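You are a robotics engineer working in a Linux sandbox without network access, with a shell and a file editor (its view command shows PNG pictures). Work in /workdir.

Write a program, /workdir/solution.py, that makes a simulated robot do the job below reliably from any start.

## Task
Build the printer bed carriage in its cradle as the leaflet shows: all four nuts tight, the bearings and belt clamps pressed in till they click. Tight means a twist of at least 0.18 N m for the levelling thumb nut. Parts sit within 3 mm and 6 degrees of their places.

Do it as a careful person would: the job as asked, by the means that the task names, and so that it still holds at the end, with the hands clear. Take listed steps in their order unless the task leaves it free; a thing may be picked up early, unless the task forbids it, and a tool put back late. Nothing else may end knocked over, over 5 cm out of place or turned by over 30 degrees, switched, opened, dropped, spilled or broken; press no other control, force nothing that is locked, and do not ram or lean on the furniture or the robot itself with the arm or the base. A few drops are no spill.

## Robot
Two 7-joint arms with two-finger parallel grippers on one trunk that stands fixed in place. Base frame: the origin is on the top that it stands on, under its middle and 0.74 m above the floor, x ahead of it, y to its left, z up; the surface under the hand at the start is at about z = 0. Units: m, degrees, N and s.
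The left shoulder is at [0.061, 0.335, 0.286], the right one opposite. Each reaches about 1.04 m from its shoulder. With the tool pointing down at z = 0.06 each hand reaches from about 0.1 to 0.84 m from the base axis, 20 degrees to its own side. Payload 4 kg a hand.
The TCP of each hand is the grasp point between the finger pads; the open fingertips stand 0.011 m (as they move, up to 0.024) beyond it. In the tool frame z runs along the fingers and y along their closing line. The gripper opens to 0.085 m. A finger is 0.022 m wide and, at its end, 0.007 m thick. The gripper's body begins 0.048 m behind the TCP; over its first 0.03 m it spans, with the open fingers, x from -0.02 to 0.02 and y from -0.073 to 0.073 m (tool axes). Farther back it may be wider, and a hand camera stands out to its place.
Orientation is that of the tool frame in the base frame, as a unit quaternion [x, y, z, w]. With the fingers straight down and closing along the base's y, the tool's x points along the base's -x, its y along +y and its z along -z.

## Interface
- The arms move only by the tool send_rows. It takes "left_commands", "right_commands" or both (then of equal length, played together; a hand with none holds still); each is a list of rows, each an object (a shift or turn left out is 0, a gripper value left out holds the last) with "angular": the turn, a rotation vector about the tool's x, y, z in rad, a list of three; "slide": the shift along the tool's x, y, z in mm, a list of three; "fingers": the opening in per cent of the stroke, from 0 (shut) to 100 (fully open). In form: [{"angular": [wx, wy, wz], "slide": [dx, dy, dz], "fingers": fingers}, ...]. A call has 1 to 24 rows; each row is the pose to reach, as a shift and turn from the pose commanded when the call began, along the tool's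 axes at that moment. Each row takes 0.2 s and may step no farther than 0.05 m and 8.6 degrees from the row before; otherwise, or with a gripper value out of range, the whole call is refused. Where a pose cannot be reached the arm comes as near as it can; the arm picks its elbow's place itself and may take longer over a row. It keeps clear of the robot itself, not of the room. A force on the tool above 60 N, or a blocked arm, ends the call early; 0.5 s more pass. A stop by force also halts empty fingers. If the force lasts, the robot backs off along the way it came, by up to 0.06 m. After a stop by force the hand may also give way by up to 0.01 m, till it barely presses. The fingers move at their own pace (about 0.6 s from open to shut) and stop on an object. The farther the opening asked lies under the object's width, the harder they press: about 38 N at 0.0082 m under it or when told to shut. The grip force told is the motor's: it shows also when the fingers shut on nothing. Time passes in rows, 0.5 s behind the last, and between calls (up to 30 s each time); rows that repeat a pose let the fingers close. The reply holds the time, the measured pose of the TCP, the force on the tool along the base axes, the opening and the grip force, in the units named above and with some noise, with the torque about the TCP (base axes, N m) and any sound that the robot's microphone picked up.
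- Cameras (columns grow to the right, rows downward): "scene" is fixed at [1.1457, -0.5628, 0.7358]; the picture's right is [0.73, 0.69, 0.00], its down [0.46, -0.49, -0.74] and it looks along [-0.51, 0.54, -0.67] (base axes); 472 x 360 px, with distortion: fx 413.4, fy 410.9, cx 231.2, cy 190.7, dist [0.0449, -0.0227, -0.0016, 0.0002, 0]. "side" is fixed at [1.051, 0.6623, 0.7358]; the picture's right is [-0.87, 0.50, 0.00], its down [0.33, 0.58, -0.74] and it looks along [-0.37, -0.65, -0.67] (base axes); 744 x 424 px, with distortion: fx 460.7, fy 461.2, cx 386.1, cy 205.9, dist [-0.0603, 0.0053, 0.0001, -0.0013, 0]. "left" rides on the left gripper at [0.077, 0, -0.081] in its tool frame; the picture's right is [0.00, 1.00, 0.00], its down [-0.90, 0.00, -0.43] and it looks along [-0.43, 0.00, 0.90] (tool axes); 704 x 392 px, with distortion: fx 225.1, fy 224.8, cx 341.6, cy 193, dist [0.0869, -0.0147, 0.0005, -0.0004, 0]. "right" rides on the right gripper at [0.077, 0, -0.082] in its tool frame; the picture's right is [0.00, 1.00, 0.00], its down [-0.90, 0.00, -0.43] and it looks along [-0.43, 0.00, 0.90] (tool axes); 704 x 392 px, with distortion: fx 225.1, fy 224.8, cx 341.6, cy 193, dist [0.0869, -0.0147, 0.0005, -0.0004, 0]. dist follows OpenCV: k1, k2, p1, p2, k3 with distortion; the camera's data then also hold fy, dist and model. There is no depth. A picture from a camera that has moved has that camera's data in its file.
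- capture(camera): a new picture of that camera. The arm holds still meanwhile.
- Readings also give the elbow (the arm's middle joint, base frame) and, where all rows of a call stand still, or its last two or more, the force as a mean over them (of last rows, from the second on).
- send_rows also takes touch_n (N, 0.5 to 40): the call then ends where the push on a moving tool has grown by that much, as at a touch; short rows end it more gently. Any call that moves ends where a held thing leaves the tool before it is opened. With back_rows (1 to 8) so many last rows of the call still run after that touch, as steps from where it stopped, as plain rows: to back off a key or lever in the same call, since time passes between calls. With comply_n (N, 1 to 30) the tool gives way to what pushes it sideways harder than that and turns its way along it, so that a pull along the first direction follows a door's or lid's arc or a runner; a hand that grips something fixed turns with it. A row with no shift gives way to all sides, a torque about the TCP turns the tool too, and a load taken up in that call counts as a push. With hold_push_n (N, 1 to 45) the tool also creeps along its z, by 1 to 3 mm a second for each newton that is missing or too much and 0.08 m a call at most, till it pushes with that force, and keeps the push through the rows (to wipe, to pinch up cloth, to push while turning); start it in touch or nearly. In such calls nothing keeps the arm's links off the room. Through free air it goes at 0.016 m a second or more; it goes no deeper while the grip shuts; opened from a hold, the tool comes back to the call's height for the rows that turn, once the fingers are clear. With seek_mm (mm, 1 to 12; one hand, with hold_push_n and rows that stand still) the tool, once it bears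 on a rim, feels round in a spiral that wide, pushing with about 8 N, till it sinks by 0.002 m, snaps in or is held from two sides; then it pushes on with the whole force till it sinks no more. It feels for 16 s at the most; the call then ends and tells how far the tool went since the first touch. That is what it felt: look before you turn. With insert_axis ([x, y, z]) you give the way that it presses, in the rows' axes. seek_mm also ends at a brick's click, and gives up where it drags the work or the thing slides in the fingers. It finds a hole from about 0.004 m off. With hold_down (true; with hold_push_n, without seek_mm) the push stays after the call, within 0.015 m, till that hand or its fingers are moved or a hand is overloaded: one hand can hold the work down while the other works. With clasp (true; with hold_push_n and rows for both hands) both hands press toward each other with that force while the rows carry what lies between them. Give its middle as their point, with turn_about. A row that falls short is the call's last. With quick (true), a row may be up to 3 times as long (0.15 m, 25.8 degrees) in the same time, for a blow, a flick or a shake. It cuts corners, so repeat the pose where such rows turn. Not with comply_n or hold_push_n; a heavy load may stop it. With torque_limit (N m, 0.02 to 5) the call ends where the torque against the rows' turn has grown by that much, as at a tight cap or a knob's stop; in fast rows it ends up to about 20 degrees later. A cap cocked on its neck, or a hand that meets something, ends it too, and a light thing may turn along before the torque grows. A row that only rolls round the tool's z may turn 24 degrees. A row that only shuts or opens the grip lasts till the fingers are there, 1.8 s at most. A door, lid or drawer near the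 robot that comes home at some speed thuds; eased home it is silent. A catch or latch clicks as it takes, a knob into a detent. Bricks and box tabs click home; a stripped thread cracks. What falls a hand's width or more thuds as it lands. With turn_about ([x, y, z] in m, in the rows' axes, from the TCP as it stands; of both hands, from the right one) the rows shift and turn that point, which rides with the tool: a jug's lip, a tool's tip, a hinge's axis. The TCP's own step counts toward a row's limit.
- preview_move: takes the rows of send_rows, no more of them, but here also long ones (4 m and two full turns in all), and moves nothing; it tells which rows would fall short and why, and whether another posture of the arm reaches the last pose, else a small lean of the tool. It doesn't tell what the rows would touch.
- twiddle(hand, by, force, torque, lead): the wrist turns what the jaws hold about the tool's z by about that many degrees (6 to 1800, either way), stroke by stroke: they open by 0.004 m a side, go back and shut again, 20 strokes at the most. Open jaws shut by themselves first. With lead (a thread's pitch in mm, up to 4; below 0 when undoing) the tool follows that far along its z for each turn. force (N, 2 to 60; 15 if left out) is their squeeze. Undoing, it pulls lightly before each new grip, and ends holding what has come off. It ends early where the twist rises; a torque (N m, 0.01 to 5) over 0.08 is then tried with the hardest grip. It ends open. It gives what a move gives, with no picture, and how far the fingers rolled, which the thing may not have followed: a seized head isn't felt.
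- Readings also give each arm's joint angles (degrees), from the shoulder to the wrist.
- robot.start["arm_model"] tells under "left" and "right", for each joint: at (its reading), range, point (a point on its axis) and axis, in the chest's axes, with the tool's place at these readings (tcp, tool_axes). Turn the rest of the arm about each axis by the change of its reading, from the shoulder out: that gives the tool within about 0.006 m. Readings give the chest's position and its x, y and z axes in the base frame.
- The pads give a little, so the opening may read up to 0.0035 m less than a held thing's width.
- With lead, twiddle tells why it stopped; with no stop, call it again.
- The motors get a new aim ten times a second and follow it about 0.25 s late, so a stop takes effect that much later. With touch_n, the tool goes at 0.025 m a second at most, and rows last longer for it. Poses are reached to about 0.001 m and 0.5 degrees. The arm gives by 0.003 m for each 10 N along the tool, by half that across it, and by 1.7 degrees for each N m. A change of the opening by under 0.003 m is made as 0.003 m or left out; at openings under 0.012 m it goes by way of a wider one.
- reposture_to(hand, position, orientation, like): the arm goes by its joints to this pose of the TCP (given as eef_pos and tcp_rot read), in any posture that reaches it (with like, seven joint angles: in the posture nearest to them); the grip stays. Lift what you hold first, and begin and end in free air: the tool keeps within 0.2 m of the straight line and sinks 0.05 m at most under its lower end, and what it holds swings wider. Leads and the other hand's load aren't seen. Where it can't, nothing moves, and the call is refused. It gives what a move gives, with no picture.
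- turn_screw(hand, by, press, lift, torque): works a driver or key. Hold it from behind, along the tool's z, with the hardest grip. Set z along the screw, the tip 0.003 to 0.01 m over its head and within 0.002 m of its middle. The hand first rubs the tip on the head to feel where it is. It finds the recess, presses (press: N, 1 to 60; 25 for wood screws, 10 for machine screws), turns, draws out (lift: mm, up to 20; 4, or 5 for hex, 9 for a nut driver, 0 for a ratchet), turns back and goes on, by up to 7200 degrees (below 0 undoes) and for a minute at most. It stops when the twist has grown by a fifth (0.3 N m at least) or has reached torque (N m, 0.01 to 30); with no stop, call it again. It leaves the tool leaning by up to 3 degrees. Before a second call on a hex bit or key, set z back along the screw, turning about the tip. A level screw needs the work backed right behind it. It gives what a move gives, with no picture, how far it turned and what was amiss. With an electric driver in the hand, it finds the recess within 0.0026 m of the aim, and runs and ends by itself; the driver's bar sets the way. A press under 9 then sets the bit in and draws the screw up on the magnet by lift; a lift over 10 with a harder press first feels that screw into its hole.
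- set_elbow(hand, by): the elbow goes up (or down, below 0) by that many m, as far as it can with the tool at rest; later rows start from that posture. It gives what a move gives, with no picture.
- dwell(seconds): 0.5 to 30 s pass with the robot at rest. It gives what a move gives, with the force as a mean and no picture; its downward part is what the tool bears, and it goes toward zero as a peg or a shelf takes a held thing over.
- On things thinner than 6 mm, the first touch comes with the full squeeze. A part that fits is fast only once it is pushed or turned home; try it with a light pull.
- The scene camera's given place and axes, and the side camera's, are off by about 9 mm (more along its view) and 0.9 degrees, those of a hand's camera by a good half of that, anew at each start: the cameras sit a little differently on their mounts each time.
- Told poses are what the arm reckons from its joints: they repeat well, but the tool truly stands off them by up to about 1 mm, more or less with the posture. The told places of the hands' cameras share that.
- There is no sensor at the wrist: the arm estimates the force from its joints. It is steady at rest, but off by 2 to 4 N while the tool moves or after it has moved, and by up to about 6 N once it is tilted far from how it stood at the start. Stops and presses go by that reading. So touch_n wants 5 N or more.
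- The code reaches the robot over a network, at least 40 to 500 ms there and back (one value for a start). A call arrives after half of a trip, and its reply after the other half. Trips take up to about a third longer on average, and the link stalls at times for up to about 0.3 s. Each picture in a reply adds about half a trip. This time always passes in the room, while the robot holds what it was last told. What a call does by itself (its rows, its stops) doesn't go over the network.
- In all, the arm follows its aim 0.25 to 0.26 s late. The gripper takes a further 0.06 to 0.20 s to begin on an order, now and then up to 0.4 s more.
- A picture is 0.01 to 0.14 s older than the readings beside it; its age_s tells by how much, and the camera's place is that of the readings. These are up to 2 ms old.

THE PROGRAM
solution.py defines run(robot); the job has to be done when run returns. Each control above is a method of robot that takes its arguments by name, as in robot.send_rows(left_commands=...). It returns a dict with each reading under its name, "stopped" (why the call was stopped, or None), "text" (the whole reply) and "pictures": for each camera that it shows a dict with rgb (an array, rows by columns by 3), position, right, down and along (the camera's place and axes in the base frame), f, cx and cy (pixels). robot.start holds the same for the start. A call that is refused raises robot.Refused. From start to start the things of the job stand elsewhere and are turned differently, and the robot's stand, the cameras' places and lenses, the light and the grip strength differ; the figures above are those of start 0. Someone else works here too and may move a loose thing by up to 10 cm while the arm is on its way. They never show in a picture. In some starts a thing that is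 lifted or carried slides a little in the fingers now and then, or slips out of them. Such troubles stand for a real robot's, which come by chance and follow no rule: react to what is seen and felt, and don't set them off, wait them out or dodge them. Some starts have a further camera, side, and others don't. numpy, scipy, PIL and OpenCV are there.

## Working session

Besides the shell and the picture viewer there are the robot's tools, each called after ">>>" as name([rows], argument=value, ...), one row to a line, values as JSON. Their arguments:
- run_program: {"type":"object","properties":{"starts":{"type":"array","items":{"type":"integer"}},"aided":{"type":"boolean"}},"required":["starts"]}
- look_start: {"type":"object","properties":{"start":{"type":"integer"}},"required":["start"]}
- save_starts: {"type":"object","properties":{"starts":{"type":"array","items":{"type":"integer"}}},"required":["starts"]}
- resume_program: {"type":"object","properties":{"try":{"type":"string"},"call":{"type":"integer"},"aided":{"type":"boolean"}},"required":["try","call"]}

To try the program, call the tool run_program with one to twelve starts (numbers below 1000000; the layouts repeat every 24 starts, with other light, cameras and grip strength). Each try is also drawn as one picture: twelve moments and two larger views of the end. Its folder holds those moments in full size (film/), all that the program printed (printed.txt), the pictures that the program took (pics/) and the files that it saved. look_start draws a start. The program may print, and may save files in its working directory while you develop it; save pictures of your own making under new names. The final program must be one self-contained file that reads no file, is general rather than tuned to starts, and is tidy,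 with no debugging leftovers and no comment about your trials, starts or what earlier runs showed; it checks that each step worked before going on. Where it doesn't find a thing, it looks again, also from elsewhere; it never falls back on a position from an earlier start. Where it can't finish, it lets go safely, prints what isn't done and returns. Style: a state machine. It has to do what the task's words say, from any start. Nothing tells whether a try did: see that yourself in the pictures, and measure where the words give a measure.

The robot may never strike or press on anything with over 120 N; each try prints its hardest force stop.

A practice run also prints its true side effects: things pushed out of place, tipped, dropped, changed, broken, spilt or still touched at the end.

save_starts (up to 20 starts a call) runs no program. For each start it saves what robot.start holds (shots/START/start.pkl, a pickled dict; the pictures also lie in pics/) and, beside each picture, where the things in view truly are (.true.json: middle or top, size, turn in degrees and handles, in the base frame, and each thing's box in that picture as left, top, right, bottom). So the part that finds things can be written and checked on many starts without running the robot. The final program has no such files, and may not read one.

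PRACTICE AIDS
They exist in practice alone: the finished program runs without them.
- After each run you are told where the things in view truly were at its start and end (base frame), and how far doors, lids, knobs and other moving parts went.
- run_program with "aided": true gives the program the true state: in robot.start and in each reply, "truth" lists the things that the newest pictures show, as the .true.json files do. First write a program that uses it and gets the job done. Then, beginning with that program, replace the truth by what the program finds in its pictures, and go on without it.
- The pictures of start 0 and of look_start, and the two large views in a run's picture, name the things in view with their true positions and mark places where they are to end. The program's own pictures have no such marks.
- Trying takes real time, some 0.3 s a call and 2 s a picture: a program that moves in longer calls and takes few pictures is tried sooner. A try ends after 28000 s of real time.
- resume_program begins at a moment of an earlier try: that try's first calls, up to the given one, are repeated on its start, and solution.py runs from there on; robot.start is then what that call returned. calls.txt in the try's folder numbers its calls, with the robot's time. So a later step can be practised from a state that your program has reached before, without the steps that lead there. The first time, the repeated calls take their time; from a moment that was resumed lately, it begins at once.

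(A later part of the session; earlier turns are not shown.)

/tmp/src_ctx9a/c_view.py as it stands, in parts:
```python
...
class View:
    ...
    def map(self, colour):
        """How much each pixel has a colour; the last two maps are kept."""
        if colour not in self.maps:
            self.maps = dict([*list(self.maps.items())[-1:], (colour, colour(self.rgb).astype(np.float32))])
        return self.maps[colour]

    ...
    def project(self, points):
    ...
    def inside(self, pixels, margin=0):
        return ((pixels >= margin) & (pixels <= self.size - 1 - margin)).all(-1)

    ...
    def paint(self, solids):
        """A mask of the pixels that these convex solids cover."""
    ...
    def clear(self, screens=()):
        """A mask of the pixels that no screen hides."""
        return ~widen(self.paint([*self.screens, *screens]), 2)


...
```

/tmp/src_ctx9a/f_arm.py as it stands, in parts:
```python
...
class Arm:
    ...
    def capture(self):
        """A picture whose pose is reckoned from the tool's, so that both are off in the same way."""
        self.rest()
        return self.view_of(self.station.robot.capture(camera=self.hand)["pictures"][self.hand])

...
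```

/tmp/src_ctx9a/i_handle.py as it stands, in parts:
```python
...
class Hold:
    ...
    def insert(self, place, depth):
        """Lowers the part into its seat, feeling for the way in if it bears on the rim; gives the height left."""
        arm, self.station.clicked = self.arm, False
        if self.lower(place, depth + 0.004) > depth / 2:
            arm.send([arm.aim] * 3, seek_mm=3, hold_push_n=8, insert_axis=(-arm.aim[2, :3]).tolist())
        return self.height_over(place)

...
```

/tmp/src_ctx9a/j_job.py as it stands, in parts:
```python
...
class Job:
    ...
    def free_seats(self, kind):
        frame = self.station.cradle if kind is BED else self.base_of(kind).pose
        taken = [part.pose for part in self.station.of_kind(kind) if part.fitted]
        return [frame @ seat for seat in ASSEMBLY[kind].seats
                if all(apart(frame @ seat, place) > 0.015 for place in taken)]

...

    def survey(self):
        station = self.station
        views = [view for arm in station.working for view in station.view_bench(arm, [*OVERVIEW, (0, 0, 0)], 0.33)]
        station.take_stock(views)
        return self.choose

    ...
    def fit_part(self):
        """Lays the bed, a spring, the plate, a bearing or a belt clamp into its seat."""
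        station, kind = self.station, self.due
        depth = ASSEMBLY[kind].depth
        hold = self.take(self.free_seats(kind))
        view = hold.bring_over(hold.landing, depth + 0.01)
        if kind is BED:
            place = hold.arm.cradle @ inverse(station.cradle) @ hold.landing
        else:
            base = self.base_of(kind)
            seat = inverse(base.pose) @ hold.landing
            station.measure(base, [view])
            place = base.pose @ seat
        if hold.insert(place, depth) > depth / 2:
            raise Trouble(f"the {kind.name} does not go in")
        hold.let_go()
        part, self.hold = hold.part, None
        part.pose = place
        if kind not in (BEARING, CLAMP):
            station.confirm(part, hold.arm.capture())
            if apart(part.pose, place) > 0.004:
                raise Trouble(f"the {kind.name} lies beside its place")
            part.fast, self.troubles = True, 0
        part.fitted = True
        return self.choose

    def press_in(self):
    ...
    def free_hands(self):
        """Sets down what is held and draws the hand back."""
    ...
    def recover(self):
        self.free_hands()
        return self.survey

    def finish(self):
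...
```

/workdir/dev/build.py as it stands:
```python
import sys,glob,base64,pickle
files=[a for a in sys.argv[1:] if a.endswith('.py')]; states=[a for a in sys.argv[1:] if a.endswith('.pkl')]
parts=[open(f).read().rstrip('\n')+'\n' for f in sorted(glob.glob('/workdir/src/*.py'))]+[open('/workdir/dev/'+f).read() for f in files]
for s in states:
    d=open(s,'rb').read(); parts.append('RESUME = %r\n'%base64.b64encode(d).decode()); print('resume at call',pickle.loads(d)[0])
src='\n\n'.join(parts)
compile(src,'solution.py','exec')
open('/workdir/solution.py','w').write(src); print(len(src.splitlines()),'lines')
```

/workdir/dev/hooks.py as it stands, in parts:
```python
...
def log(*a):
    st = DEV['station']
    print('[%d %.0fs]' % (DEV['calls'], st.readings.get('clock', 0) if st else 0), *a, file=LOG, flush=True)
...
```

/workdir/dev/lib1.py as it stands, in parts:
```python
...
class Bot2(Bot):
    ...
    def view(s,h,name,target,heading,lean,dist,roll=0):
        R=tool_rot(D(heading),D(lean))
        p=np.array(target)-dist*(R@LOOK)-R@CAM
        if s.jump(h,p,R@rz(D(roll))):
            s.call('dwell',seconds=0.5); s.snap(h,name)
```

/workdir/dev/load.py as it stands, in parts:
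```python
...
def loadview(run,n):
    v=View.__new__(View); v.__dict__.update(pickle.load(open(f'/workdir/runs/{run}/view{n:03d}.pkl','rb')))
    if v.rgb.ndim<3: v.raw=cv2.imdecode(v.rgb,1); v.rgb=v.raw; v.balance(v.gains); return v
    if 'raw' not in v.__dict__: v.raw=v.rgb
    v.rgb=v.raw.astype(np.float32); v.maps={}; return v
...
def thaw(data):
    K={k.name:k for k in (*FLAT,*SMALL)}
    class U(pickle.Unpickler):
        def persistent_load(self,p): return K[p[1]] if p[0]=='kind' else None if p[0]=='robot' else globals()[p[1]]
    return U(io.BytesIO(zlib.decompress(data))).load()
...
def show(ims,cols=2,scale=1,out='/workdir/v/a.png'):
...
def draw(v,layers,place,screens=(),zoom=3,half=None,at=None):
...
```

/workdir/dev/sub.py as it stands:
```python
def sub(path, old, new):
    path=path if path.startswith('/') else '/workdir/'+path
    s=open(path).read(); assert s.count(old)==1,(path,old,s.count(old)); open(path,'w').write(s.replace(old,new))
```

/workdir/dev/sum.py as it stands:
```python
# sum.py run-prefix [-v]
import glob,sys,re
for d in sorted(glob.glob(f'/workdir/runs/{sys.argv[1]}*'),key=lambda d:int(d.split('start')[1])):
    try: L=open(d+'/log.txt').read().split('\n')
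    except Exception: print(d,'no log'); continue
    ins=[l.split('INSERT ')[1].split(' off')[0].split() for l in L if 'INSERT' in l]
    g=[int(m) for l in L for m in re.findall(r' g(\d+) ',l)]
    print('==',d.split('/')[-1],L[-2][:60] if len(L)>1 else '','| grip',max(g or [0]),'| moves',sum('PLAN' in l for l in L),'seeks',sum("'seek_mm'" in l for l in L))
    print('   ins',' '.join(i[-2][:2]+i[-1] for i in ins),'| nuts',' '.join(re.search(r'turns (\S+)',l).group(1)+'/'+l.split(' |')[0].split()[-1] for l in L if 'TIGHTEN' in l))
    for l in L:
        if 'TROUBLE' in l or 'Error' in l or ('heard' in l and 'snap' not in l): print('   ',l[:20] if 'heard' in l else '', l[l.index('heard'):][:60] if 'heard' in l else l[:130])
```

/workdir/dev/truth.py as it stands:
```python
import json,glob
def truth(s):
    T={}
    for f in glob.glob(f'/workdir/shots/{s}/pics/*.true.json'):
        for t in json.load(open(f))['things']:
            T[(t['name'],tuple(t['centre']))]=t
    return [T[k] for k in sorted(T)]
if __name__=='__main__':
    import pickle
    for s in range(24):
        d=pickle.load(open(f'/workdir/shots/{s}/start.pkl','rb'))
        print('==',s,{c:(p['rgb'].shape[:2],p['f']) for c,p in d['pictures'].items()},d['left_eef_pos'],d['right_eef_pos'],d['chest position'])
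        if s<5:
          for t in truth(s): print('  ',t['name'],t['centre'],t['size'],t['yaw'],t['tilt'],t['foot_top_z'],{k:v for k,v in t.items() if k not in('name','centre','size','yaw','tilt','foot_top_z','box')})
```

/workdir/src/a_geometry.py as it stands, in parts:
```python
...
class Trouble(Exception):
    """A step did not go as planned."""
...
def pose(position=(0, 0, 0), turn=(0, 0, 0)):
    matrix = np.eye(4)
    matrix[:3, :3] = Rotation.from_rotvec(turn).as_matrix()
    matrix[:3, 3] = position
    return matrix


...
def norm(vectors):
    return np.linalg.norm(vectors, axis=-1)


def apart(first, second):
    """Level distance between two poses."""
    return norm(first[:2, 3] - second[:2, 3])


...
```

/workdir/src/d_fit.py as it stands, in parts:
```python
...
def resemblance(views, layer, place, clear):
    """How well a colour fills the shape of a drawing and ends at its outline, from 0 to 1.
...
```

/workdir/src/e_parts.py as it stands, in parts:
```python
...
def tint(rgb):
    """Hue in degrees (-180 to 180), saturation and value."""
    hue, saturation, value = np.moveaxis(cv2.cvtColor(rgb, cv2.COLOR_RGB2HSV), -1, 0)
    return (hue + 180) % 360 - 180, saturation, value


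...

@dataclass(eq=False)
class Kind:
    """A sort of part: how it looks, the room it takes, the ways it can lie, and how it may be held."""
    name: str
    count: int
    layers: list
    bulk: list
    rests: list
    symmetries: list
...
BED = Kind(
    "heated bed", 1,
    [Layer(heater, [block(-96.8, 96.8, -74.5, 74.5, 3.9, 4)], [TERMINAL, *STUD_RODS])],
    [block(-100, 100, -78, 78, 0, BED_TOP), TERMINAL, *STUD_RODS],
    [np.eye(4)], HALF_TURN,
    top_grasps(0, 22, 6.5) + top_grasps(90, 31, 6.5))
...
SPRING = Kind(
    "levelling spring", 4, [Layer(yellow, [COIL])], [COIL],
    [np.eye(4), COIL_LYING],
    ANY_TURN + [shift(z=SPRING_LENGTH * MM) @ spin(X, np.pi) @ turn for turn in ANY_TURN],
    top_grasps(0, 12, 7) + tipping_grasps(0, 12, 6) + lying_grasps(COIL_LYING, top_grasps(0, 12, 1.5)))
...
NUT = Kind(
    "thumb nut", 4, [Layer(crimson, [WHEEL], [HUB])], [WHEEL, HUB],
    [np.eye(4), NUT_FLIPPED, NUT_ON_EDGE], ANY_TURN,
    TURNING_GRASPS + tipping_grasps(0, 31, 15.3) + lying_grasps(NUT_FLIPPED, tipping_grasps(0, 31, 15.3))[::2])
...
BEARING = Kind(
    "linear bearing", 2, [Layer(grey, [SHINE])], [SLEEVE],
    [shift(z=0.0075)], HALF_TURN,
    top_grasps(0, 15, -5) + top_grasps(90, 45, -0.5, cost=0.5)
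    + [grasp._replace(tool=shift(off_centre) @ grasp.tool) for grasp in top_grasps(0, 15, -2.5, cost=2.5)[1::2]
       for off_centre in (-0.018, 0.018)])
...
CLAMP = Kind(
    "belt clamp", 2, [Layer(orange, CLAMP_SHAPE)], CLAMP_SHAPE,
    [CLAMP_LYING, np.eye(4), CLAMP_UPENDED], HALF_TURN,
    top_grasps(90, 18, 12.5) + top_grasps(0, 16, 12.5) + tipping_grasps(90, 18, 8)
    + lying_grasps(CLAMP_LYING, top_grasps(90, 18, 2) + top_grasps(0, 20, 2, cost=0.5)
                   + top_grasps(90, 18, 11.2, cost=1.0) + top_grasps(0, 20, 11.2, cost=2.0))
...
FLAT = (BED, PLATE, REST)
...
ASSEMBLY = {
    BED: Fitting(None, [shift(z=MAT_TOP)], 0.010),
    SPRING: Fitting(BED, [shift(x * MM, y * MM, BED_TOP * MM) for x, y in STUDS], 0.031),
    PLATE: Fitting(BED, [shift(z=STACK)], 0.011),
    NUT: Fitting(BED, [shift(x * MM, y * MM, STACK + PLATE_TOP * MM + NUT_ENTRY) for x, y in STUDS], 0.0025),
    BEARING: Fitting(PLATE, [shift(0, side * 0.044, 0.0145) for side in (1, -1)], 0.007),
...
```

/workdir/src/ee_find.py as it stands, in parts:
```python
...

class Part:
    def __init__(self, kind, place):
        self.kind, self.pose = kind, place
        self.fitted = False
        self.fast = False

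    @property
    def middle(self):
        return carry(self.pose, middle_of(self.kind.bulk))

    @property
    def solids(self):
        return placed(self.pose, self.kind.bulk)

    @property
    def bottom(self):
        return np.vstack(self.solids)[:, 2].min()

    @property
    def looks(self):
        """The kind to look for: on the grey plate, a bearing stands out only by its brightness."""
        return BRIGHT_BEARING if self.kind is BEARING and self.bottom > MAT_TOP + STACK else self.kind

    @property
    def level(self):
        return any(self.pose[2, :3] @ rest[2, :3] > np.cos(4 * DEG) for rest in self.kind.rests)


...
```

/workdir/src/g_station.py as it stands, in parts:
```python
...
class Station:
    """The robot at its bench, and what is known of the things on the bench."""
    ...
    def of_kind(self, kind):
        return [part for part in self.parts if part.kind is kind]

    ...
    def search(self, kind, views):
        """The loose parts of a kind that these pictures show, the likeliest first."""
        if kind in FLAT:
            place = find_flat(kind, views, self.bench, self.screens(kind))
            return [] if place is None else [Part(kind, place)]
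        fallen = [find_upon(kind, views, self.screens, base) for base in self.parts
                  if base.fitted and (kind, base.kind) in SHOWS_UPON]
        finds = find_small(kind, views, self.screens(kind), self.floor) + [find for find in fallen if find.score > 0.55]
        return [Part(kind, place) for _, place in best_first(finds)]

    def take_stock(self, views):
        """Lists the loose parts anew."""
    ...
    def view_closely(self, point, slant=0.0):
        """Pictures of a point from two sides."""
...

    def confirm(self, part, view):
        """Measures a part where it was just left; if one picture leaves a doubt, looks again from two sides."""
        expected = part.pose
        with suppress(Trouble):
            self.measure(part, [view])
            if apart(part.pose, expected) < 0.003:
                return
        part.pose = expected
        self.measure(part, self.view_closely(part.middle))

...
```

```bash
cd /workdir; python3 dev/sum.py 030; grep -v "send_rows\|CHECKPOINT\|view " runs/030_start152/log.txt | cut -c1-260 | awk '/plate/{f=1} f' | sed -n '1,400p' | grep -n "plate\|TROUBLE" | tail -40
```

```text
== 030_start141 [1277 2596s] END rss 219 cpu 52 | grip 33 | moves 21 seeks 0
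   ins be-0.0 sp-1.7 sp0.1 sp-0.1 sp-0.3 pl0.3 nu0.1 nu-0.1 nu0.2 nu-0.1 be0.1 be-0.0 cl1.4 cl1.0 | nuts 7.2/27 7.2/26 7.2/23 7.2/38
     [978 2016s] TROUBLE the left arm did not arrive: stopped in row 24 (left hand): the held thing left the tool; the commanded pose i
== 030_start142 [1112 2288s] END rss 242 cpu 52 | grip 30 | moves 18 seeks 0
   ins be-0.1 sp-0.1 sp-0.1 sp-0.0 sp-0.0 pl0.9 nu0.2 nu0.1 nu0.1 nu0.3 be-0.2 be0.1 cl1.2 cl1.0 | nuts 7.2/28 7.2/24 7.2/31 7.2/27
     [140 268s] TROUBLE the fingers missed the levelling spring
== 030_start143 [1211 2464s] END rss 255 cpu 63 | grip 31 | moves 20 seeks 1
   ins be0.1 sp-0.2 sp-0.1 sp0.1 sp-0.3 pl0.3 nu0.1 nu0.1 nu0.2 nu-0.0 be1.0 be-0.0 cl1.2 cl1.2 | nuts 7.2/28 7.2/35 7.2/27 7.2/30
     [200 392s] TROUBLE the levelling spring is not where it should be
== 030_start144 [1133 2479s] END rss 232 cpu 52 | grip 46 | moves 17 seeks 1
   ins be0.1 sp0.2 sp0.0 sp-0.3 sp-0.4 pl0.2 nu-0.2 nu0.2 nu0.4 nu0.2 be-0.2 be0.1 cl1.7 cl1.0 | nuts 7.2/35 7.2/33 7.2/37 7.2/51
     [285 572s] TROUBLE the thumb nut is not where it should be
== 030_start145 [1159 2454s] END rss 233 cpu 42 | grip 28 | moves 18 seeks 2
   ins be0.4 sp-1.1 sp-0.0 sp-0.4 sp-0.5 pl0.5 nu-0.1 nu0.4 nu-0.0 nu-0.0 be0.1 be-0.1 cl1.1 cl-0.3 | nuts 7.2/25 7.2/29 7.2/27 7.2/31
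== 030_start146 [1135 2427s] END rss 350 cpu 47 | grip 30 | moves 19 seeks 1
   ins be0.2 sp-0.2 sp-0.2 sp-0.1 sp0.1 pl0.7 nu-0.2 nu0.1 nu0.1 nu0.5 be-0.0 be0.3 cl1.4 cl1.0 | nuts 7.2/24 7.2/23 7.2/31 7.2/32
== 030_start147 [1226 2798s] END rss 240 cpu 48 | grip 32 | moves 20 seeks 1
   ins be-0.4 sp0.1 sp-0.1 sp-0.1 sp-0.2 pl0.6 nu0.2 nu0.2 nu0.3 nu0.2 be-0.2 be-0.0 cl1.0 cl1.0 | nuts 7.2/33 7.2/36 7.2/43 7.2/43
     [947 2220s] TROUBLE the right arm did not arrive: stopped in row 3 (right hand): the held thing left the tool; the commanded pose 
== 030_start148 [1222 2524s] END rss 255 cpu 42 | grip 28 | moves 18 seeks 1
   ins be-0.0 sp0.1 sp-0.3 sp0.2 sp-0.2 pl0.6 nu-0.1 nu0.2 nu0.1 nu0.1 be-0.2 be0.1 cl1.3 cl1.0 | nuts 7.2/31 7.2/23 7.2/24 7.2/23
== 030_start149 [1376 2806s] END rss 240 cpu 64 | grip 31 | moves 22 seeks 1
   ins be0.3 sp0.2 sp-0.1 sp0.3 sp-0.6 pl0.6 nu-1.1 nu-0.3 nu0.0 nu0.1 be-0.5 be-0.0 cl3.9 cl1.6 | nuts 7.2/27 7.2/32 7.2/28 7.2/30
     [105 204s] TROUBLE the right arm did not arrive: stopped in row 24 (right hand): the held thing left the tool; the commanded pose 
     [871 1765s] TROUBLE the left arm did not arrive: stopped in row 10 (left hand): the held thing left the tool; the commanded pose i
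     [1159 2380s] TROUBLE the left arm did not arrive: stopped in row 4 (left hand): the held thing left the tool; the commanded pose i
== 030_start150 [1167 2358s] END rss 240 cpu 44 | grip 35 | moves 19 seeks 0
   ins be0.0 sp-0.4 sp-0.2 sp-0.2 sp-0.1 pl0.6 nu0.3 nu-0.1 nu-0.0 nu0.1 be-0.2 be2.1 cl1.2 cl0.9 | nuts 7.2/27 7.2/31 7.2/24 7.2/22
== 030_start151 [1105 2204s] END rss 197 cpu 40 | grip 28 | moves 21 seeks 1
   ins be0.5 sp0.1 sp-0.4 sp-0.0 sp-0.0 pl0.8 nu0.3 nu0.4 nu-0.3 nu0.3 be-0.2 be0.4 cl1.4 cl1.6 | nuts 7.2/16 7.2/32 7.2/28 7.2/28
     [594 1164s] TROUBLE the right arm did not arrive: stopped in row 6 (right hand): the held thing left the tool; the commanded pose 
== 030_start152 [606 1343s] END rss 232 cpu 117 | grip 31 | moves 6 seeks 1
   ins be-0.3 sp-0.3 sp0.6 sp-0.5 sp-0.2 | nuts 
     [189 387s] TROUBLE the right arm did not arrive: stopped in row 5 (right hand): the held thing left the tool; the commanded pose i
     [298 621s] TROUBLE the levelling spring is not where it should be
     [362 765s] TROUBLE no levelling spring is in sight
     [423 909s] TROUBLE no levelling spring is in sight
     [484 1054s] TROUBLE no levelling spring is in sight
     [545 1198s] TROUBLE no levelling spring is in sight
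     [606 1343s] TROUBLE no levelling spring is in sight
```

```bash
cd /workdir && awk -F'[][ ]' '$2>=180 && $2<=365' runs/030_start152/log.txt | grep -v "send_rows\|CHECKPOINT\|reposture" | cut -c1-520 | grep -v "\] view" | head -60
```

```text
[187 384s] sight levelling spring sup 1.00 n 12 slip (0.7 -0.1 1.0 | 0.1 -2.9 0.0) true-seat (array([ 0.18, -0.69, -0.  ]), 0)
[189 387s] TROUBLE the right arm did not arrive: stopped in row 5 (right hand): the held thing left the tool; the commanded pose is now the measured one
[189 387s] STATE recover levelling spring
[191 391s] STATE survey levelling spring
[214 439s] STOCK pla(618,354,9/0) res(455,-193,6/0) spr(696,-345,10/0) spr(316,-258,10/0) nut(407,231,6/0) nut(506,202,7/0) nut(524,-37,7/0) nut(516,127,7/0) bea(437,-3,7/0) bea(405,-242,8/0) cla(399,107,8/89) cla(753,141,8/89)
[214 439s] TRUE  bea(406,-243,8/0) bea(437,-5,8/0) bed(639,21,27/0) car(210,420,45/0) car(210,660,45/0) cla(400,107,8/90) cla(753,140,8/90) lea(250,46,133/0) nut(407,231,7/0) nut(506,200,7/0) nut(516,126,7/0) nut(524,-38,7/0) pla(618,352,9/0) res(455,-195,6/0) spr(318,-260,10/0) spr(576,-65,23/0) spr(577,106,23/0) spr(696,-346,10/0) str(630,679,9/0)
[214 439s] STATE inspect_part levelling spring
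[222 466s] measure levelling spring sup 0.96 n 52 moved (-0.0 -0.0 -0.0 | -0.0 0.0 -0.0) mid [ 318.06 -259.96   10.  ] yaw -1.2 truth ([0.318, -0.26, 0.01], 100.0, 0)
[222 466s] INSPECT levelling spring 0.90 tilt 0 level True mid [ 318.06 -259.96   10.  ] truth ([0.318, -0.26, 0.01], 100.0, 0)
[222 466s] STATE fit_part levelling spring
[222 466s] PLAN levelling spring left w12 lean 7 8 from [ 316.48 -259.93   32.83] to [702.74 107.26  45.82] goal 1 cost 1.4 0.7s
[230 490s] measure levelling spring sup 0.81 n 21 moved (0.4 0.6 -0.0 | 0.0 0.0 -0.0) mid [ 318.42 -259.37   10.  ] yaw -1.2 truth ([0.318, -0.26, 0.01], 100.0, 0)
[238 501s] sight levelling spring sup 0.73 n 8 slip (0.8 0.1 1.3 | -0.1 -3.1 -0.0) true-seat (array([-0.3 , -0.66,  0.  ]), 0)
[243 512s] sight levelling spring sup 0.00 n 0 slip (0.0 0.0 0.0 | 0.0 0.0 0.0) true-seat (array([ 0.47, -1.1 ,  0.09]), 1)
[243 512s] measure heated bed sup 0.96 n 157 moved (0.2 0.1 -0.0 | 0.0 -0.0 0.2) mid [639.72  20.93  27.  ] yaw -89.9 truth ([0.639, 0.021, 0.027], 90.0, 0)
[250 524s] INSERT levelling spring -0.5 off [0.56 0.23]
[254 529s] measure levelling spring sup 0.55 n 12 moved (0.4 0.5 -0.0 | -0.0 0.0 0.0) mid [703.01 106.57  23.  ] yaw -89.9 truth ([0.703, 0.104, 0.023], 11.0, 0)
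[254 529s] STATE inspect_part levelling spring
[266 561s] measure levelling spring sup 1.00 n 44 moved (0.0 0.0 -0.0 | 0.0 0.0 -0.0) mid [ 695.5  -345.51   10.  ] yaw -1.1 truth ([0.696, -0.346, 0.01], -60.0, 0)
[266 561s] INSPECT levelling spring 0.90 tilt 0 level True mid [ 695.5  -345.51   10.  ] truth ([0.696, -0.346, 0.01], -60.0, 0)
[266 561s] STATE fit_part levelling spring
[266 561s] PLAN levelling spring right w12 lean 15 15 from [ 692.72 -347.04   33.61] to [700.59 -61.73  46.61] goal 0 cost 1.5 0.7s
[271 570s] measure levelling spring sup 1.00 n 24 moved (-0.5 -0.4 -0.0 | -0.0 0.0 0.0) mid [ 695.   -345.87   10.  ] yaw 28.9 truth ([0.696, -0.346, 0.01], -60.0, 0)
[277 578s] sight levelling spring sup 1.00 n 11 slip (0.8 -0.0 0.9 | -0.0 -1.6 -0.0) true-seat (array([ 0.64, -0.55, -0.  ]), 0)
[282 588s] sight levelling spring sup 0.50 n 6 slip (-0.3 0.1 -0.1 | -0.2 -1.8 -0.0) true-seat (array([ 0.34, -0.74,  0.78]), 1)
[282 588s] measure heated bed sup 1.00 n 56 moved (-0.1 0.5 0.0 | 0.0 0.0 -0.2) mid [639.62  21.43  27.  ] yaw -90.1 truth ([0.64, 0.021, 0.027], 90.0, 0)
[285 596s] INSERT levelling spring -0.2 off [ 0.08 -0.33]
[289 601s] measure failed the levelling spring is not where it should be
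[298 621s] measure failed the levelling spring is not where it should be
[298 621s] TROUBLE the levelling spring is not where it should be
[298 621s] STATE recover levelling spring
[298 621s] STATE survey levelling spring
[321 673s] STOCK pla(617,354,9/0) res(456,-194,6/0) nut(407,231,6/0) nut(516,127,7/0) nut(525,-37,7/0) nut(506,202,7/0) bea(405,-242,8/0) bea(437,-4,7/0) cla(400,107,8/90) cla(753,142,8/90)
[321 673s] TRUE  bea(406,-243,8/0) bea(437,-5,8/0) bed(640,21,27/0) car(210,420,45/0) car(210,660,45/0) cla(400,107,8/90) cla(753,140,8/90) lea(250,46,133/0) nut(407,231,7/0) nut(506,200,7/0) nut(516,126,7/0) nut(524,-38,7/0) pla(618,352,9/0) res(455,-195,6/0) spr(576,-65,23/0) spr(577,106,23/0) spr(703,-65,23/0) spr(703,104,23/0) str(630,679,9/0)
[321 673s] STATE look_again levelling spring
[362 765s] STOCK pla(618,353,9/0) res(456,-194,6/0) nut(507,201,7/0) nut(524,-37,7/0) nut(407,231,7/0) nut(516,127,7/0) bea(407,-242,7/0) bea(437,-4,8/0) cla(400,108,8/90) cla(754,141,8/89)
[362 765s] TRUE  bea(406,-243,8/0) bea(437,-5,8/0) bed(640,21,27/0) car(210,420,45/0) car(210,660,45/0) cla(400,107,8/90) cla(753,140,8/90) lea(250,46,133/0) nut(407,231,7/0) nut(506,200,7/0) nut(516,126,7/0) nut(524,-38,7/0) pan(518,826,80/0) pla(618,352,9/0) res(455,-195,6/0) spr(576,-65,23/0) spr(577,106,23/0) spr(703,-65,23/0) spr(703,104,23/0) str(630,679,9/0)
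[362 765s] TROUBLE no levelling spring is in sight
[362 765s] STATE recover levelling spring
[362 765s] STATE survey levelling spring
```

```bash
cd /workdir && awk -F'[][ ]' '$2>=283 && $2<=321' runs/030_start152/log.txt | grep "\] view" | tr '\n' ' '; cd dev; cat > /tmp/t4.py <<'E'
from load import *
L=open('/workdir/runs/030_start152/log.txt').read()
ns=[int(n) for c,n in re.findall(r'\[(\d+) \d+s\] view (\d+)',L) if 286<=int(c)<=298]
ims=[]
for n in ns:
    v=loadview('030_start152',n); st=thaw(v.state)
    part=min(st.of_kind(SPRING),key=lambda p:norm(p.middle-(0.703,-0.065,0.023)))
    print(n,part.middle*1e3,v.gains)
    a=draw(v,SPRING.layers,part.pose,zoom=4,half=45); ims.append(a)
    raw=v.raw; v.raw=np.dstack([v.map(yellow)*255]*3).astype(np.uint8); ims.append(draw(v,SPRING.layers,part.pose,zoom=4,half=45)); v.raw=raw
    m=v.paint(part.solids); h,s,val=tint(v.rgb); print('hue',np.percentile(h[m],[10,30,50,70,90]),'sat',np.percentile(s[m],[10,30,50,70,90]))
show(ims[::2]+ims[1::2],3)
E
PYTHONPATH=.:$PYTHONPATH python3 /tmp/t4.py
```

```text
[289 601s] view 53 right [293 607s] view 54 right [298 621s] view 55 right [305 640s] view 56 left [308 645s] view 57 left [311 651s] view 58 left [317 667s] view 59 right [321 673s] view 60 right 53 [702.448 -63.692  22.998] [1.047 1.    0.968]
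hue [14.861 27.172 36.249 41.889 44.557] sat [0.13  0.663 0.823 0.91  0.97 ]
54 [702.448 -63.692  22.998] [1.047 1.    0.968]
hue [25.762 34.113 38.824 41.301 43.649] sat [0.162 0.733 0.844 0.897 0.981]
55 [702.448 -63.692  22.998] [1.047 1.    0.968]
hue [23.796 33.194 38.909 42.061 44.679] sat [0.141 0.784 0.84  0.897 0.971]
```

View /workdir/v/a.png

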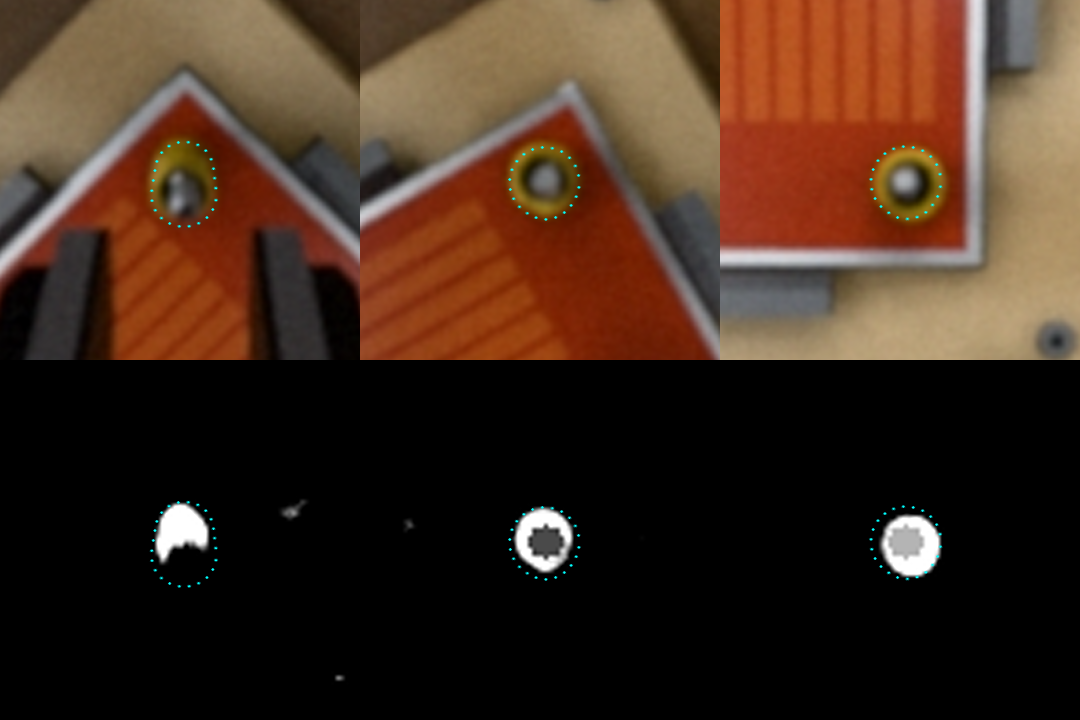

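```bash
cd /workdir/dev; cat > t_ring.py <<'E'
from load import *
import sys
occ,emp=[],[]
for d in sorted(glob.glob('/workdir/runs/0[23][07]_*')+glob.glob('/workdir/runs/028_*'))[int(sys.argv[1])::2]:
    run=d.split('/')[-1]
    L=open(d+'/log.txt').read().split('\n')
    want=[]; on=False
    for l in L:
        if 'INSERT levelling spring' in l: on=True
        elif ' STATE ' in l: on=False
        m=re.search(r'\] view (\d+) ',l)
        if m and on: want+= [int(m.group(1))]
    for n in want:
      for k,lst in ((n,occ),):
        try: v=loadview(run,k); st=thaw(v.state)
        except Exception as e: continue
        bed=st.of_kind(BED)[0]
        for seat in ASSEMBLY[SPRING].seats:
            p=bed.pose@seat
            if norm(p[:3,3]-v.eye)>0.27 or not v.inside(v.project(p[:3,3]),15): continue
            has=any('spring' in t['name'] and norm(np.array(t['centre'])[:2]-p[:2,3])<0.004 for t in v.truth or [])
            known=any(s.fitted and apart(s.pose,p)<0.005 for s in st.of_kind(SPRING))
            r=resemblance([v],SPRING.layers[0],p,{v:v.clear()})
            near=norm(p[:3,3]-v.eye)<0.2
            if near: (occ if has or known else emp).append((round(r,2),run,k))
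print('occ',len(occ),sorted(occ)[:8]); print('emp',len(emp),sorted(emp)[-5:])
E
(python3 t_ring.py 0 & python3 t_ring.py 1; wait)
```

```text
occ 99 [(0.0, '030_start148', 44), (0.37, '030_start152', 47), (0.38, '030_start152', 53), (0.4, '020_start4', 34), (0.41, '028_start99', 30), (0.41, '030_start144', 44), (0.42, '030_start152', 24), (0.43, '030_start144', 30)]
emp 13 [(0.0, '027_start86', 45), (0.0, '028_start111', 48), (0.0, '028_start115', 32), (0.0, '028_start99', 30), (-0.0, '030_start152', 32)]
occ 118 [(0.0, '028_start117', 59), (0.0, '030_start149', 63), (0.36, '030_start143', 36), (0.36, '030_start143', 62), (0.37, '030_start143', 61), (0.38, '030_start143', 60), (0.38, '030_start147', 46), (0.39, '028_start117', 57)]
emp 8 [(0.0, '028_start117', 45), (-0.0, '028_start98', 24), (0.0, '030_start143', 26), (-0.0, '030_start145', 30), (0.0, '030_start147', 30)]
```

```bash
cd /workdir && python3 - <<'E'
import sys; sys.path.insert(0,'dev')
from sub import sub
sub('src/g_station.py','''    def confirm(self, part, view):''','''    def shows_spring(self, seat, *views):
        """Whether a spring sits round the stud at a seat. Unless the given pictures tell so, looks from two sides."""
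        def ringed(pictures):
            return resemblance(pictures, SPRING.layers[0], seat, {view: view.clear() for view in pictures}) > 0.2

        return ringed(views) or ringed(self.view_closely(seat[:3, 3]))

    def confirm(self, part, view):''')
sub('src/j_job.py','''        if kind not in (BEARING, CLAMP):
            station.confirm(part, hold.arm.capture())
            if apart(part.pose, place) > 0.004:
                raise Trouble(f"the {kind.name} lies beside its place")
            part.fast, self.troubles = True, 0
        part.fitted = True
        return self.choose
''','''        if kind in FLAT:
            station.confirm(part, hold.arm.capture())
        if apart(part.pose, place) > 0.004 or (kind is SPRING and not station.shows_spring(place, hold.arm.capture())):
            raise Trouble(f"the {kind.name} lies beside its place")
        part.fitted = True
        if kind not in (BEARING, CLAMP):
            part.fast, self.troubles = True, 0
        return self.choose
''')
sub('src/j_job.py','''    def survey(self):
        station = self.station
''','''    def check_studs(self):
        """Looks at the free studs: a spring may have slipped out of the fingers onto its own."""
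        for seat in self.free_seats(SPRING):
            if self.station.shows_spring(seat):
                self.station.parts.append(Part(SPRING, seat, fitted=True, fast=True))
        return self.survey

    def survey(self):
        station = self.station
''')
sub('src/j_job.py','''        self.free_hands()
        return self.survey
''','''        self.free_hands()
        return self.check_studs if self.due is SPRING else self.survey
''')
sub('src/ee_find.py','''class Part:
    def __init__(self, kind, place):
        self.kind, self.pose = kind, place
        self.fitted = False
        self.fast = False
''','''@dataclass(eq=False)
class Part:
    """A part is `fitted` once it is in its seat, and `fast` once nothing is left to do on it."""
    kind: Kind
    pose: np.ndarray
    fitted: bool = False
    fast: bool = False
''')
E
grep TIGHTEN runs/030_start151/log.txt | cut -c1-400; for x in "142 140" "143 200" "144 285"; do set -- $x; echo == $1; awk -F'[][ ]' -v c=$2 '$2>=c-14 && $2<=c+26' runs/030_start$1/log.txt | grep -v "CHECKPOINT\|reposture\|\] view" | awk -F'[][ ]' -v c=$2 '!/send_rows/ || ($2>c-4 && $2<=c)' | cut -c1-330; done
```

```text
[415 789s] TIGHTEN right span 120 turns 7.2 twist 5 -4 6 -6 -13 1 -6 -12 -2 4 -5 5 6 3 15 1 4 1 28 27 17 42s 37s 7s 2s 14s -8s 27 29 mean 16 |
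[566 1102s] TIGHTEN right span 120 turns 7.2 twist 8 -1 12 6 -10 14 6 2 -2 -2 1 -9 2 5 -17 0 -5 13 22 -2 1 34s 24s 44s 32s 28s 27s 24 13 mean 32 |
[736 1496s] TIGHTEN right span 120 turns 7.2 twist 4 -3 2 0 -20 3 -1 -5 -11 4 -1 2 2 8 0 11 7 -2 29 31 30 32s 31s 27s 25s 28s 26s 27 26 mean 28 |
[864 1795s] TIGHTEN right span 120 turns 7.2 twist 4 -6 6 -2 1 3 -2 -8 14 5 -3 -2 11 4 -3 1 -9 1 15 25 28 18s 19s 26s 37s 47s 22s 10 14 mean 28 |
== 142
[134 260s] measure levelling spring sup 0.97 n 29 moved (-0.6 -0.6 -0.0 | -0.0 0.0 -0.0) mid [390.09 -13.13  10.  ] yaw -0.4 truth ([0.391, -0.013, 0.01], -36.0, 0)
[137 264s] send_rows left 2  [389.9 -13.1  43.3] F [ 0.3  1.6 -1. ] T [0.01 0.19 0.05] w20.5 g0  
[138 266s] send_rows left 6 {'touch_n': 6} [390.1 -12.9  31.4] F [ 0.6  1.7 -0.6] T [-0.37  0.3   0.18] w20.5 g0  
[139 267s] send_rows left 1  [390.1 -12.9  31.4] F [ 0.6  1.7 -0.6] T [-0.37  0.3   0.18] w0.0 g21  
[140 268s] send_rows left 1  [390.1 -12.9  31.4] F [ 0.7  1.7 -0.6] T [-0.38  0.31  0.18] w20.1 g0  
[140 268s] TROUBLE the fingers missed the levelling spring
[140 268s] STATE recover levelling spring
[142 271s] STATE survey levelling spring
[161 308s] STOCK pla(712,354,9/0) res(436,-150,6/0) spr(371,-102,10/0) spr(389,107,10/0) spr(514,-326,10/0) nut(404,342,6/0) nut(563,197,7/0) nut(433,-16,7/0) nut(452,128,7/0) bea(581,-147,8/0) bea(376,-179,7/0) cla(597,400,8/90) cla(510,-26,8/90)
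[161 308s] TRUE  bea(382,-181,12/12) bea(580,-148,8/0) bed(640,20,27/0) car(210,420,45/0) car(210,660,45/0) cla(510,-26,8/90) cla(597,401,8/90) lea(244,-5,133/0) nut(404,342,7/0) nut(434,-16,7/0) nut(451,127,7/0) nut(563,196,7/0) pla(712,354,9/0) res(436,-150,6/0) spr(372,-101,10/0) spr(389,108,10/0) spr(515,-325,10/0) spr(577,-
[161 308s] STATE inspect_part levelling spring
== 143
[195 382s] measure levelling spring sup 0.78 n 39 moved (-0.0 -0.0 0.0 | -0.0 0.0 0.0) mid [ 530.59 -246.62   10.  ] yaw 0.9 truth ([0.53, -0.247, 0.01], -26.0, 0)
[195 382s] INSPECT levelling spring 0.79 tilt 0 level True mid [ 530.59 -246.62   10.  ] truth ([0.53, -0.247, 0.01], -26.0, 0)
[195 382s] STATE fit_part levelling spring
[195 382s] PLAN levelling spring right w12 lean 0 0 from [ 530.59 -246.62   31.6 ] to [ 577.36 -116.87   44.6 ] goal 1 cost 1.4 0.7s
[197 389s] send_rows right 24  [ 531.  -246.5   78.3] F [ 2.7 -0.6 -2.6] T [0.05 0.41 0.1 ] w20.0 g0  
[200 392s] measure failed the levelling spring is not where it should be
[200 392s] TROUBLE the levelling spring is not where it should be
[200 392s] STATE recover levelling spring
[202 395s] STATE survey levelling spring
[222 435s] STOCK pla(701,286,9/0) res(455,-244,6/0) spr(636,-486,10/0) spr(578,-232,10/0) nut(391,192,6/0) nut(495,54,7/0) nut(465,347,7/0) nut(516,126,7/0) bea(538,-299,7/0) bea(455,-64,7/0) cla(653,104,8/90) cla(531,-50,8/89)
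[222 435s] TRUE  bea(454,-64,8/0) bea(538,-300,8/0) bed(640,-30,27/0) car(210,370,45/0) car(210,610,45/0) cla(529,-50,8/90) cla(654,105,8/90) lea(289,-122,133/0) nut(392,193,7/0) nut(465,345,7/0) nut(494,54,7/0) nut(516,127,7/0) pla(701,286,9/0) res(454,-245,6/0) spr(576,53,23/0) spr(578,-232,10/0) spr(635,-486,10/0) spr(702,54,
[222 435s] STATE inspect_part levelling spring
== 144
[282 569s] send_rows left 23  [461.2  69.3  79.1] F [-2.2 -1.5  0.4] T [ 0.34 -0.16 -0.03] w75.6 g0  
[285 572s] INSPECT thumb nut 0.87 0.86 0.86 0.00 0.00 L0.00 tilt 0 level True mid [472.95  75.9    6.5 ] truth ([0.515, 0.005, 0.007], 61.0, 0)
[285 572s] TROUBLE the thumb nut is not where it should be
[285 572s] STATE recover thumb nut
[285 572s] STATE survey thumb nut
[305 614s] STOCK res(504,-145,6/0) nut(498,391,6/0) nut(493,234,6/0) nut(517,164,7/0) nut(515,5,7/0) bea(472,-33,7/0) bea(491,-374,7/0) cla(839,190,8/90) cla(564,-28,8/89)
[305 614s] TRUE  bea(472,-34,8/0) bea(491,-374,8/0) bed(691,69,27/0) car(260,470,45/0) cla(565,-25,8/90) cla(839,190,8/90) lea(288,66,133/0) nut(493,234,7/0) nut(498,390,7/0) nut(515,5,7/0) nut(517,164,7/0) pla(691,69,42/0) res(505,-145,6/0) spr(627,154,23/0) spr(628,-16,23/0) spr(754,153,23/0) spr(755,-16,23/0) str(681,729,9/0)
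[305 614s] STATE inspect_part thumb nut
```

```bash
cd /workdir && cat > dev/x_ring.py <<'E'
_shows = Station.shows_spring; N = [0]
def _dev_shows(self, seat, *views):
    r = _shows(self, seat, *views); N[0] += 1
    log('SHOWS_SPRING', r, len(views)); return r and N[0] > 1
Station.shows_spring = _dev_shows
STOP_AT = NUT
E
ls runs/030_start152 | grep state; python3 dev/build.py hooks.py x_job.py x_ring.py runs/030_start152/state_c0254.pkl
```

```text
state_c0055.pkl
state_c0081.pkl
state_c0119.pkl
state_c0164.pkl
state_c0214.pkl
state_c0254.pkl
state_c0321.pkl
state_c0382.pkl
state_c0443.pkl
state_c0504.pkl
state_c0565.pkl
resume at call 254
2130 lines
```

>>> resume_program(try="030_start152", call=254, aided=true)

```text
start 152: the program ran to its end; ended at 733 s after 99 calls; force stops 0; side effects: none; picture: runs/031_start152/film.png
truly, at the start (base frame, m): heated bed middle [0.637, -0.24, 0.017], turned 20.0 degrees; levelling spring middle [0.688, -0.378, 0.01], turned -65.0 degrees; levelling spring middle [0.458, -0.101, 0.01], turned -175.0 degrees; levelling spring middle [0.491, -0.25, 0.01], turned -165.0 degrees; levelling spring middle [0.318, -0.26, 0.01], turned 100.0 degrees; carriage plate middle [0.618, 0.352, 0.009], turned 82.0 degrees; levelling thumb nut middle [0.407, 0.231, 0.007], turned -92.0 degrees; levelling thumb nut middle [0.524, -0.038, 0.007], turned 67.0 degrees; levelling thumb nut middle [0.516, 0.126, 0.007], turned 17.0 degrees; levelling thumb nut middle [0.506, 0.2, 0.007], turned -68.0 degrees; linear bearing middle [0.406, -0.243, 0.008], turned 138.0 degrees; belt clamp middle [0.4, 0.107, 0.008], turned 74.0 degrees; linear bearing middle [0.437, -0.005, 0.008], turned 110.0 degrees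; belt clamp middle [0.753, 0.14, 0.008], turned -28.0 degrees; leaflet middle [0.25, 0.046, 0.133], turned 92.0 degrees; bearing rest middle [0.455, -0.195, 0.006], turned 90.0 degrees
truly, at the end (base frame, m): heated bed middle [0.64, 0.021, 0.027], turned 90.0 degrees; levelling spring middle [0.703, -0.064, 0.023], turned -88.0 degrees; levelling spring middle [0.577, 0.106, 0.023], turned 96.0 degrees; levelling spring middle [0.576, -0.065, 0.023], turned 130.0 degrees; levelling spring middle [0.703, 0.105, 0.023], turned 11.0 degrees; carriage plate middle [0.641, 0.021, 0.042], turned 90.0 degrees; levelling thumb nut middle [0.407, 0.231, 0.007], turned -92.0 degrees; levelling thumb nut middle [0.524, -0.038, 0.007], turned 67.0 degrees; levelling thumb nut middle [0.516, 0.126, 0.007], turned 17.0 degrees; levelling thumb nut middle [0.506, 0.2, 0.007], turned -68.0 degrees; linear bearing middle [0.406, -0.243, 0.008], turned 138.0 degrees; belt clamp middle [0.4, 0.107, 0.008], turned 74.0 degrees; linear bearing middle [0.437, -0.005, 0.008], turned 110.0 degrees; belt clamp middle [0.753, 0.14, 0.008], turned -28.0 degrees; bearing rest middle [0.455, -0.195, 0.006], turned 90.0 degrees; leaflet middle [0.25, 0.046, 0.133], turned 92.0 degrees
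stop here
```

```bash
cd /workdir && grep "SHOWS\|STATE\|TROUBLE" runs/031_start152/log.txt | cut -c1-140; python3 dev/build.py hooks.py x_job.py
```

```text
[254 529s] STATE inspect_part levelling spring
[266 562s] STATE fit_part levelling spring
[293 606s] SHOWS_SPRING True 1
[293 606s] TROUBLE the levelling spring lies beside its place
[293 606s] STATE recover levelling spring
[293 606s] STATE check_studs levelling spring
[302 626s] SHOWS_SPRING True 0
[302 626s] STATE survey carriage plate
[325 678s] STATE fit_part carriage plate
2119 lines
```

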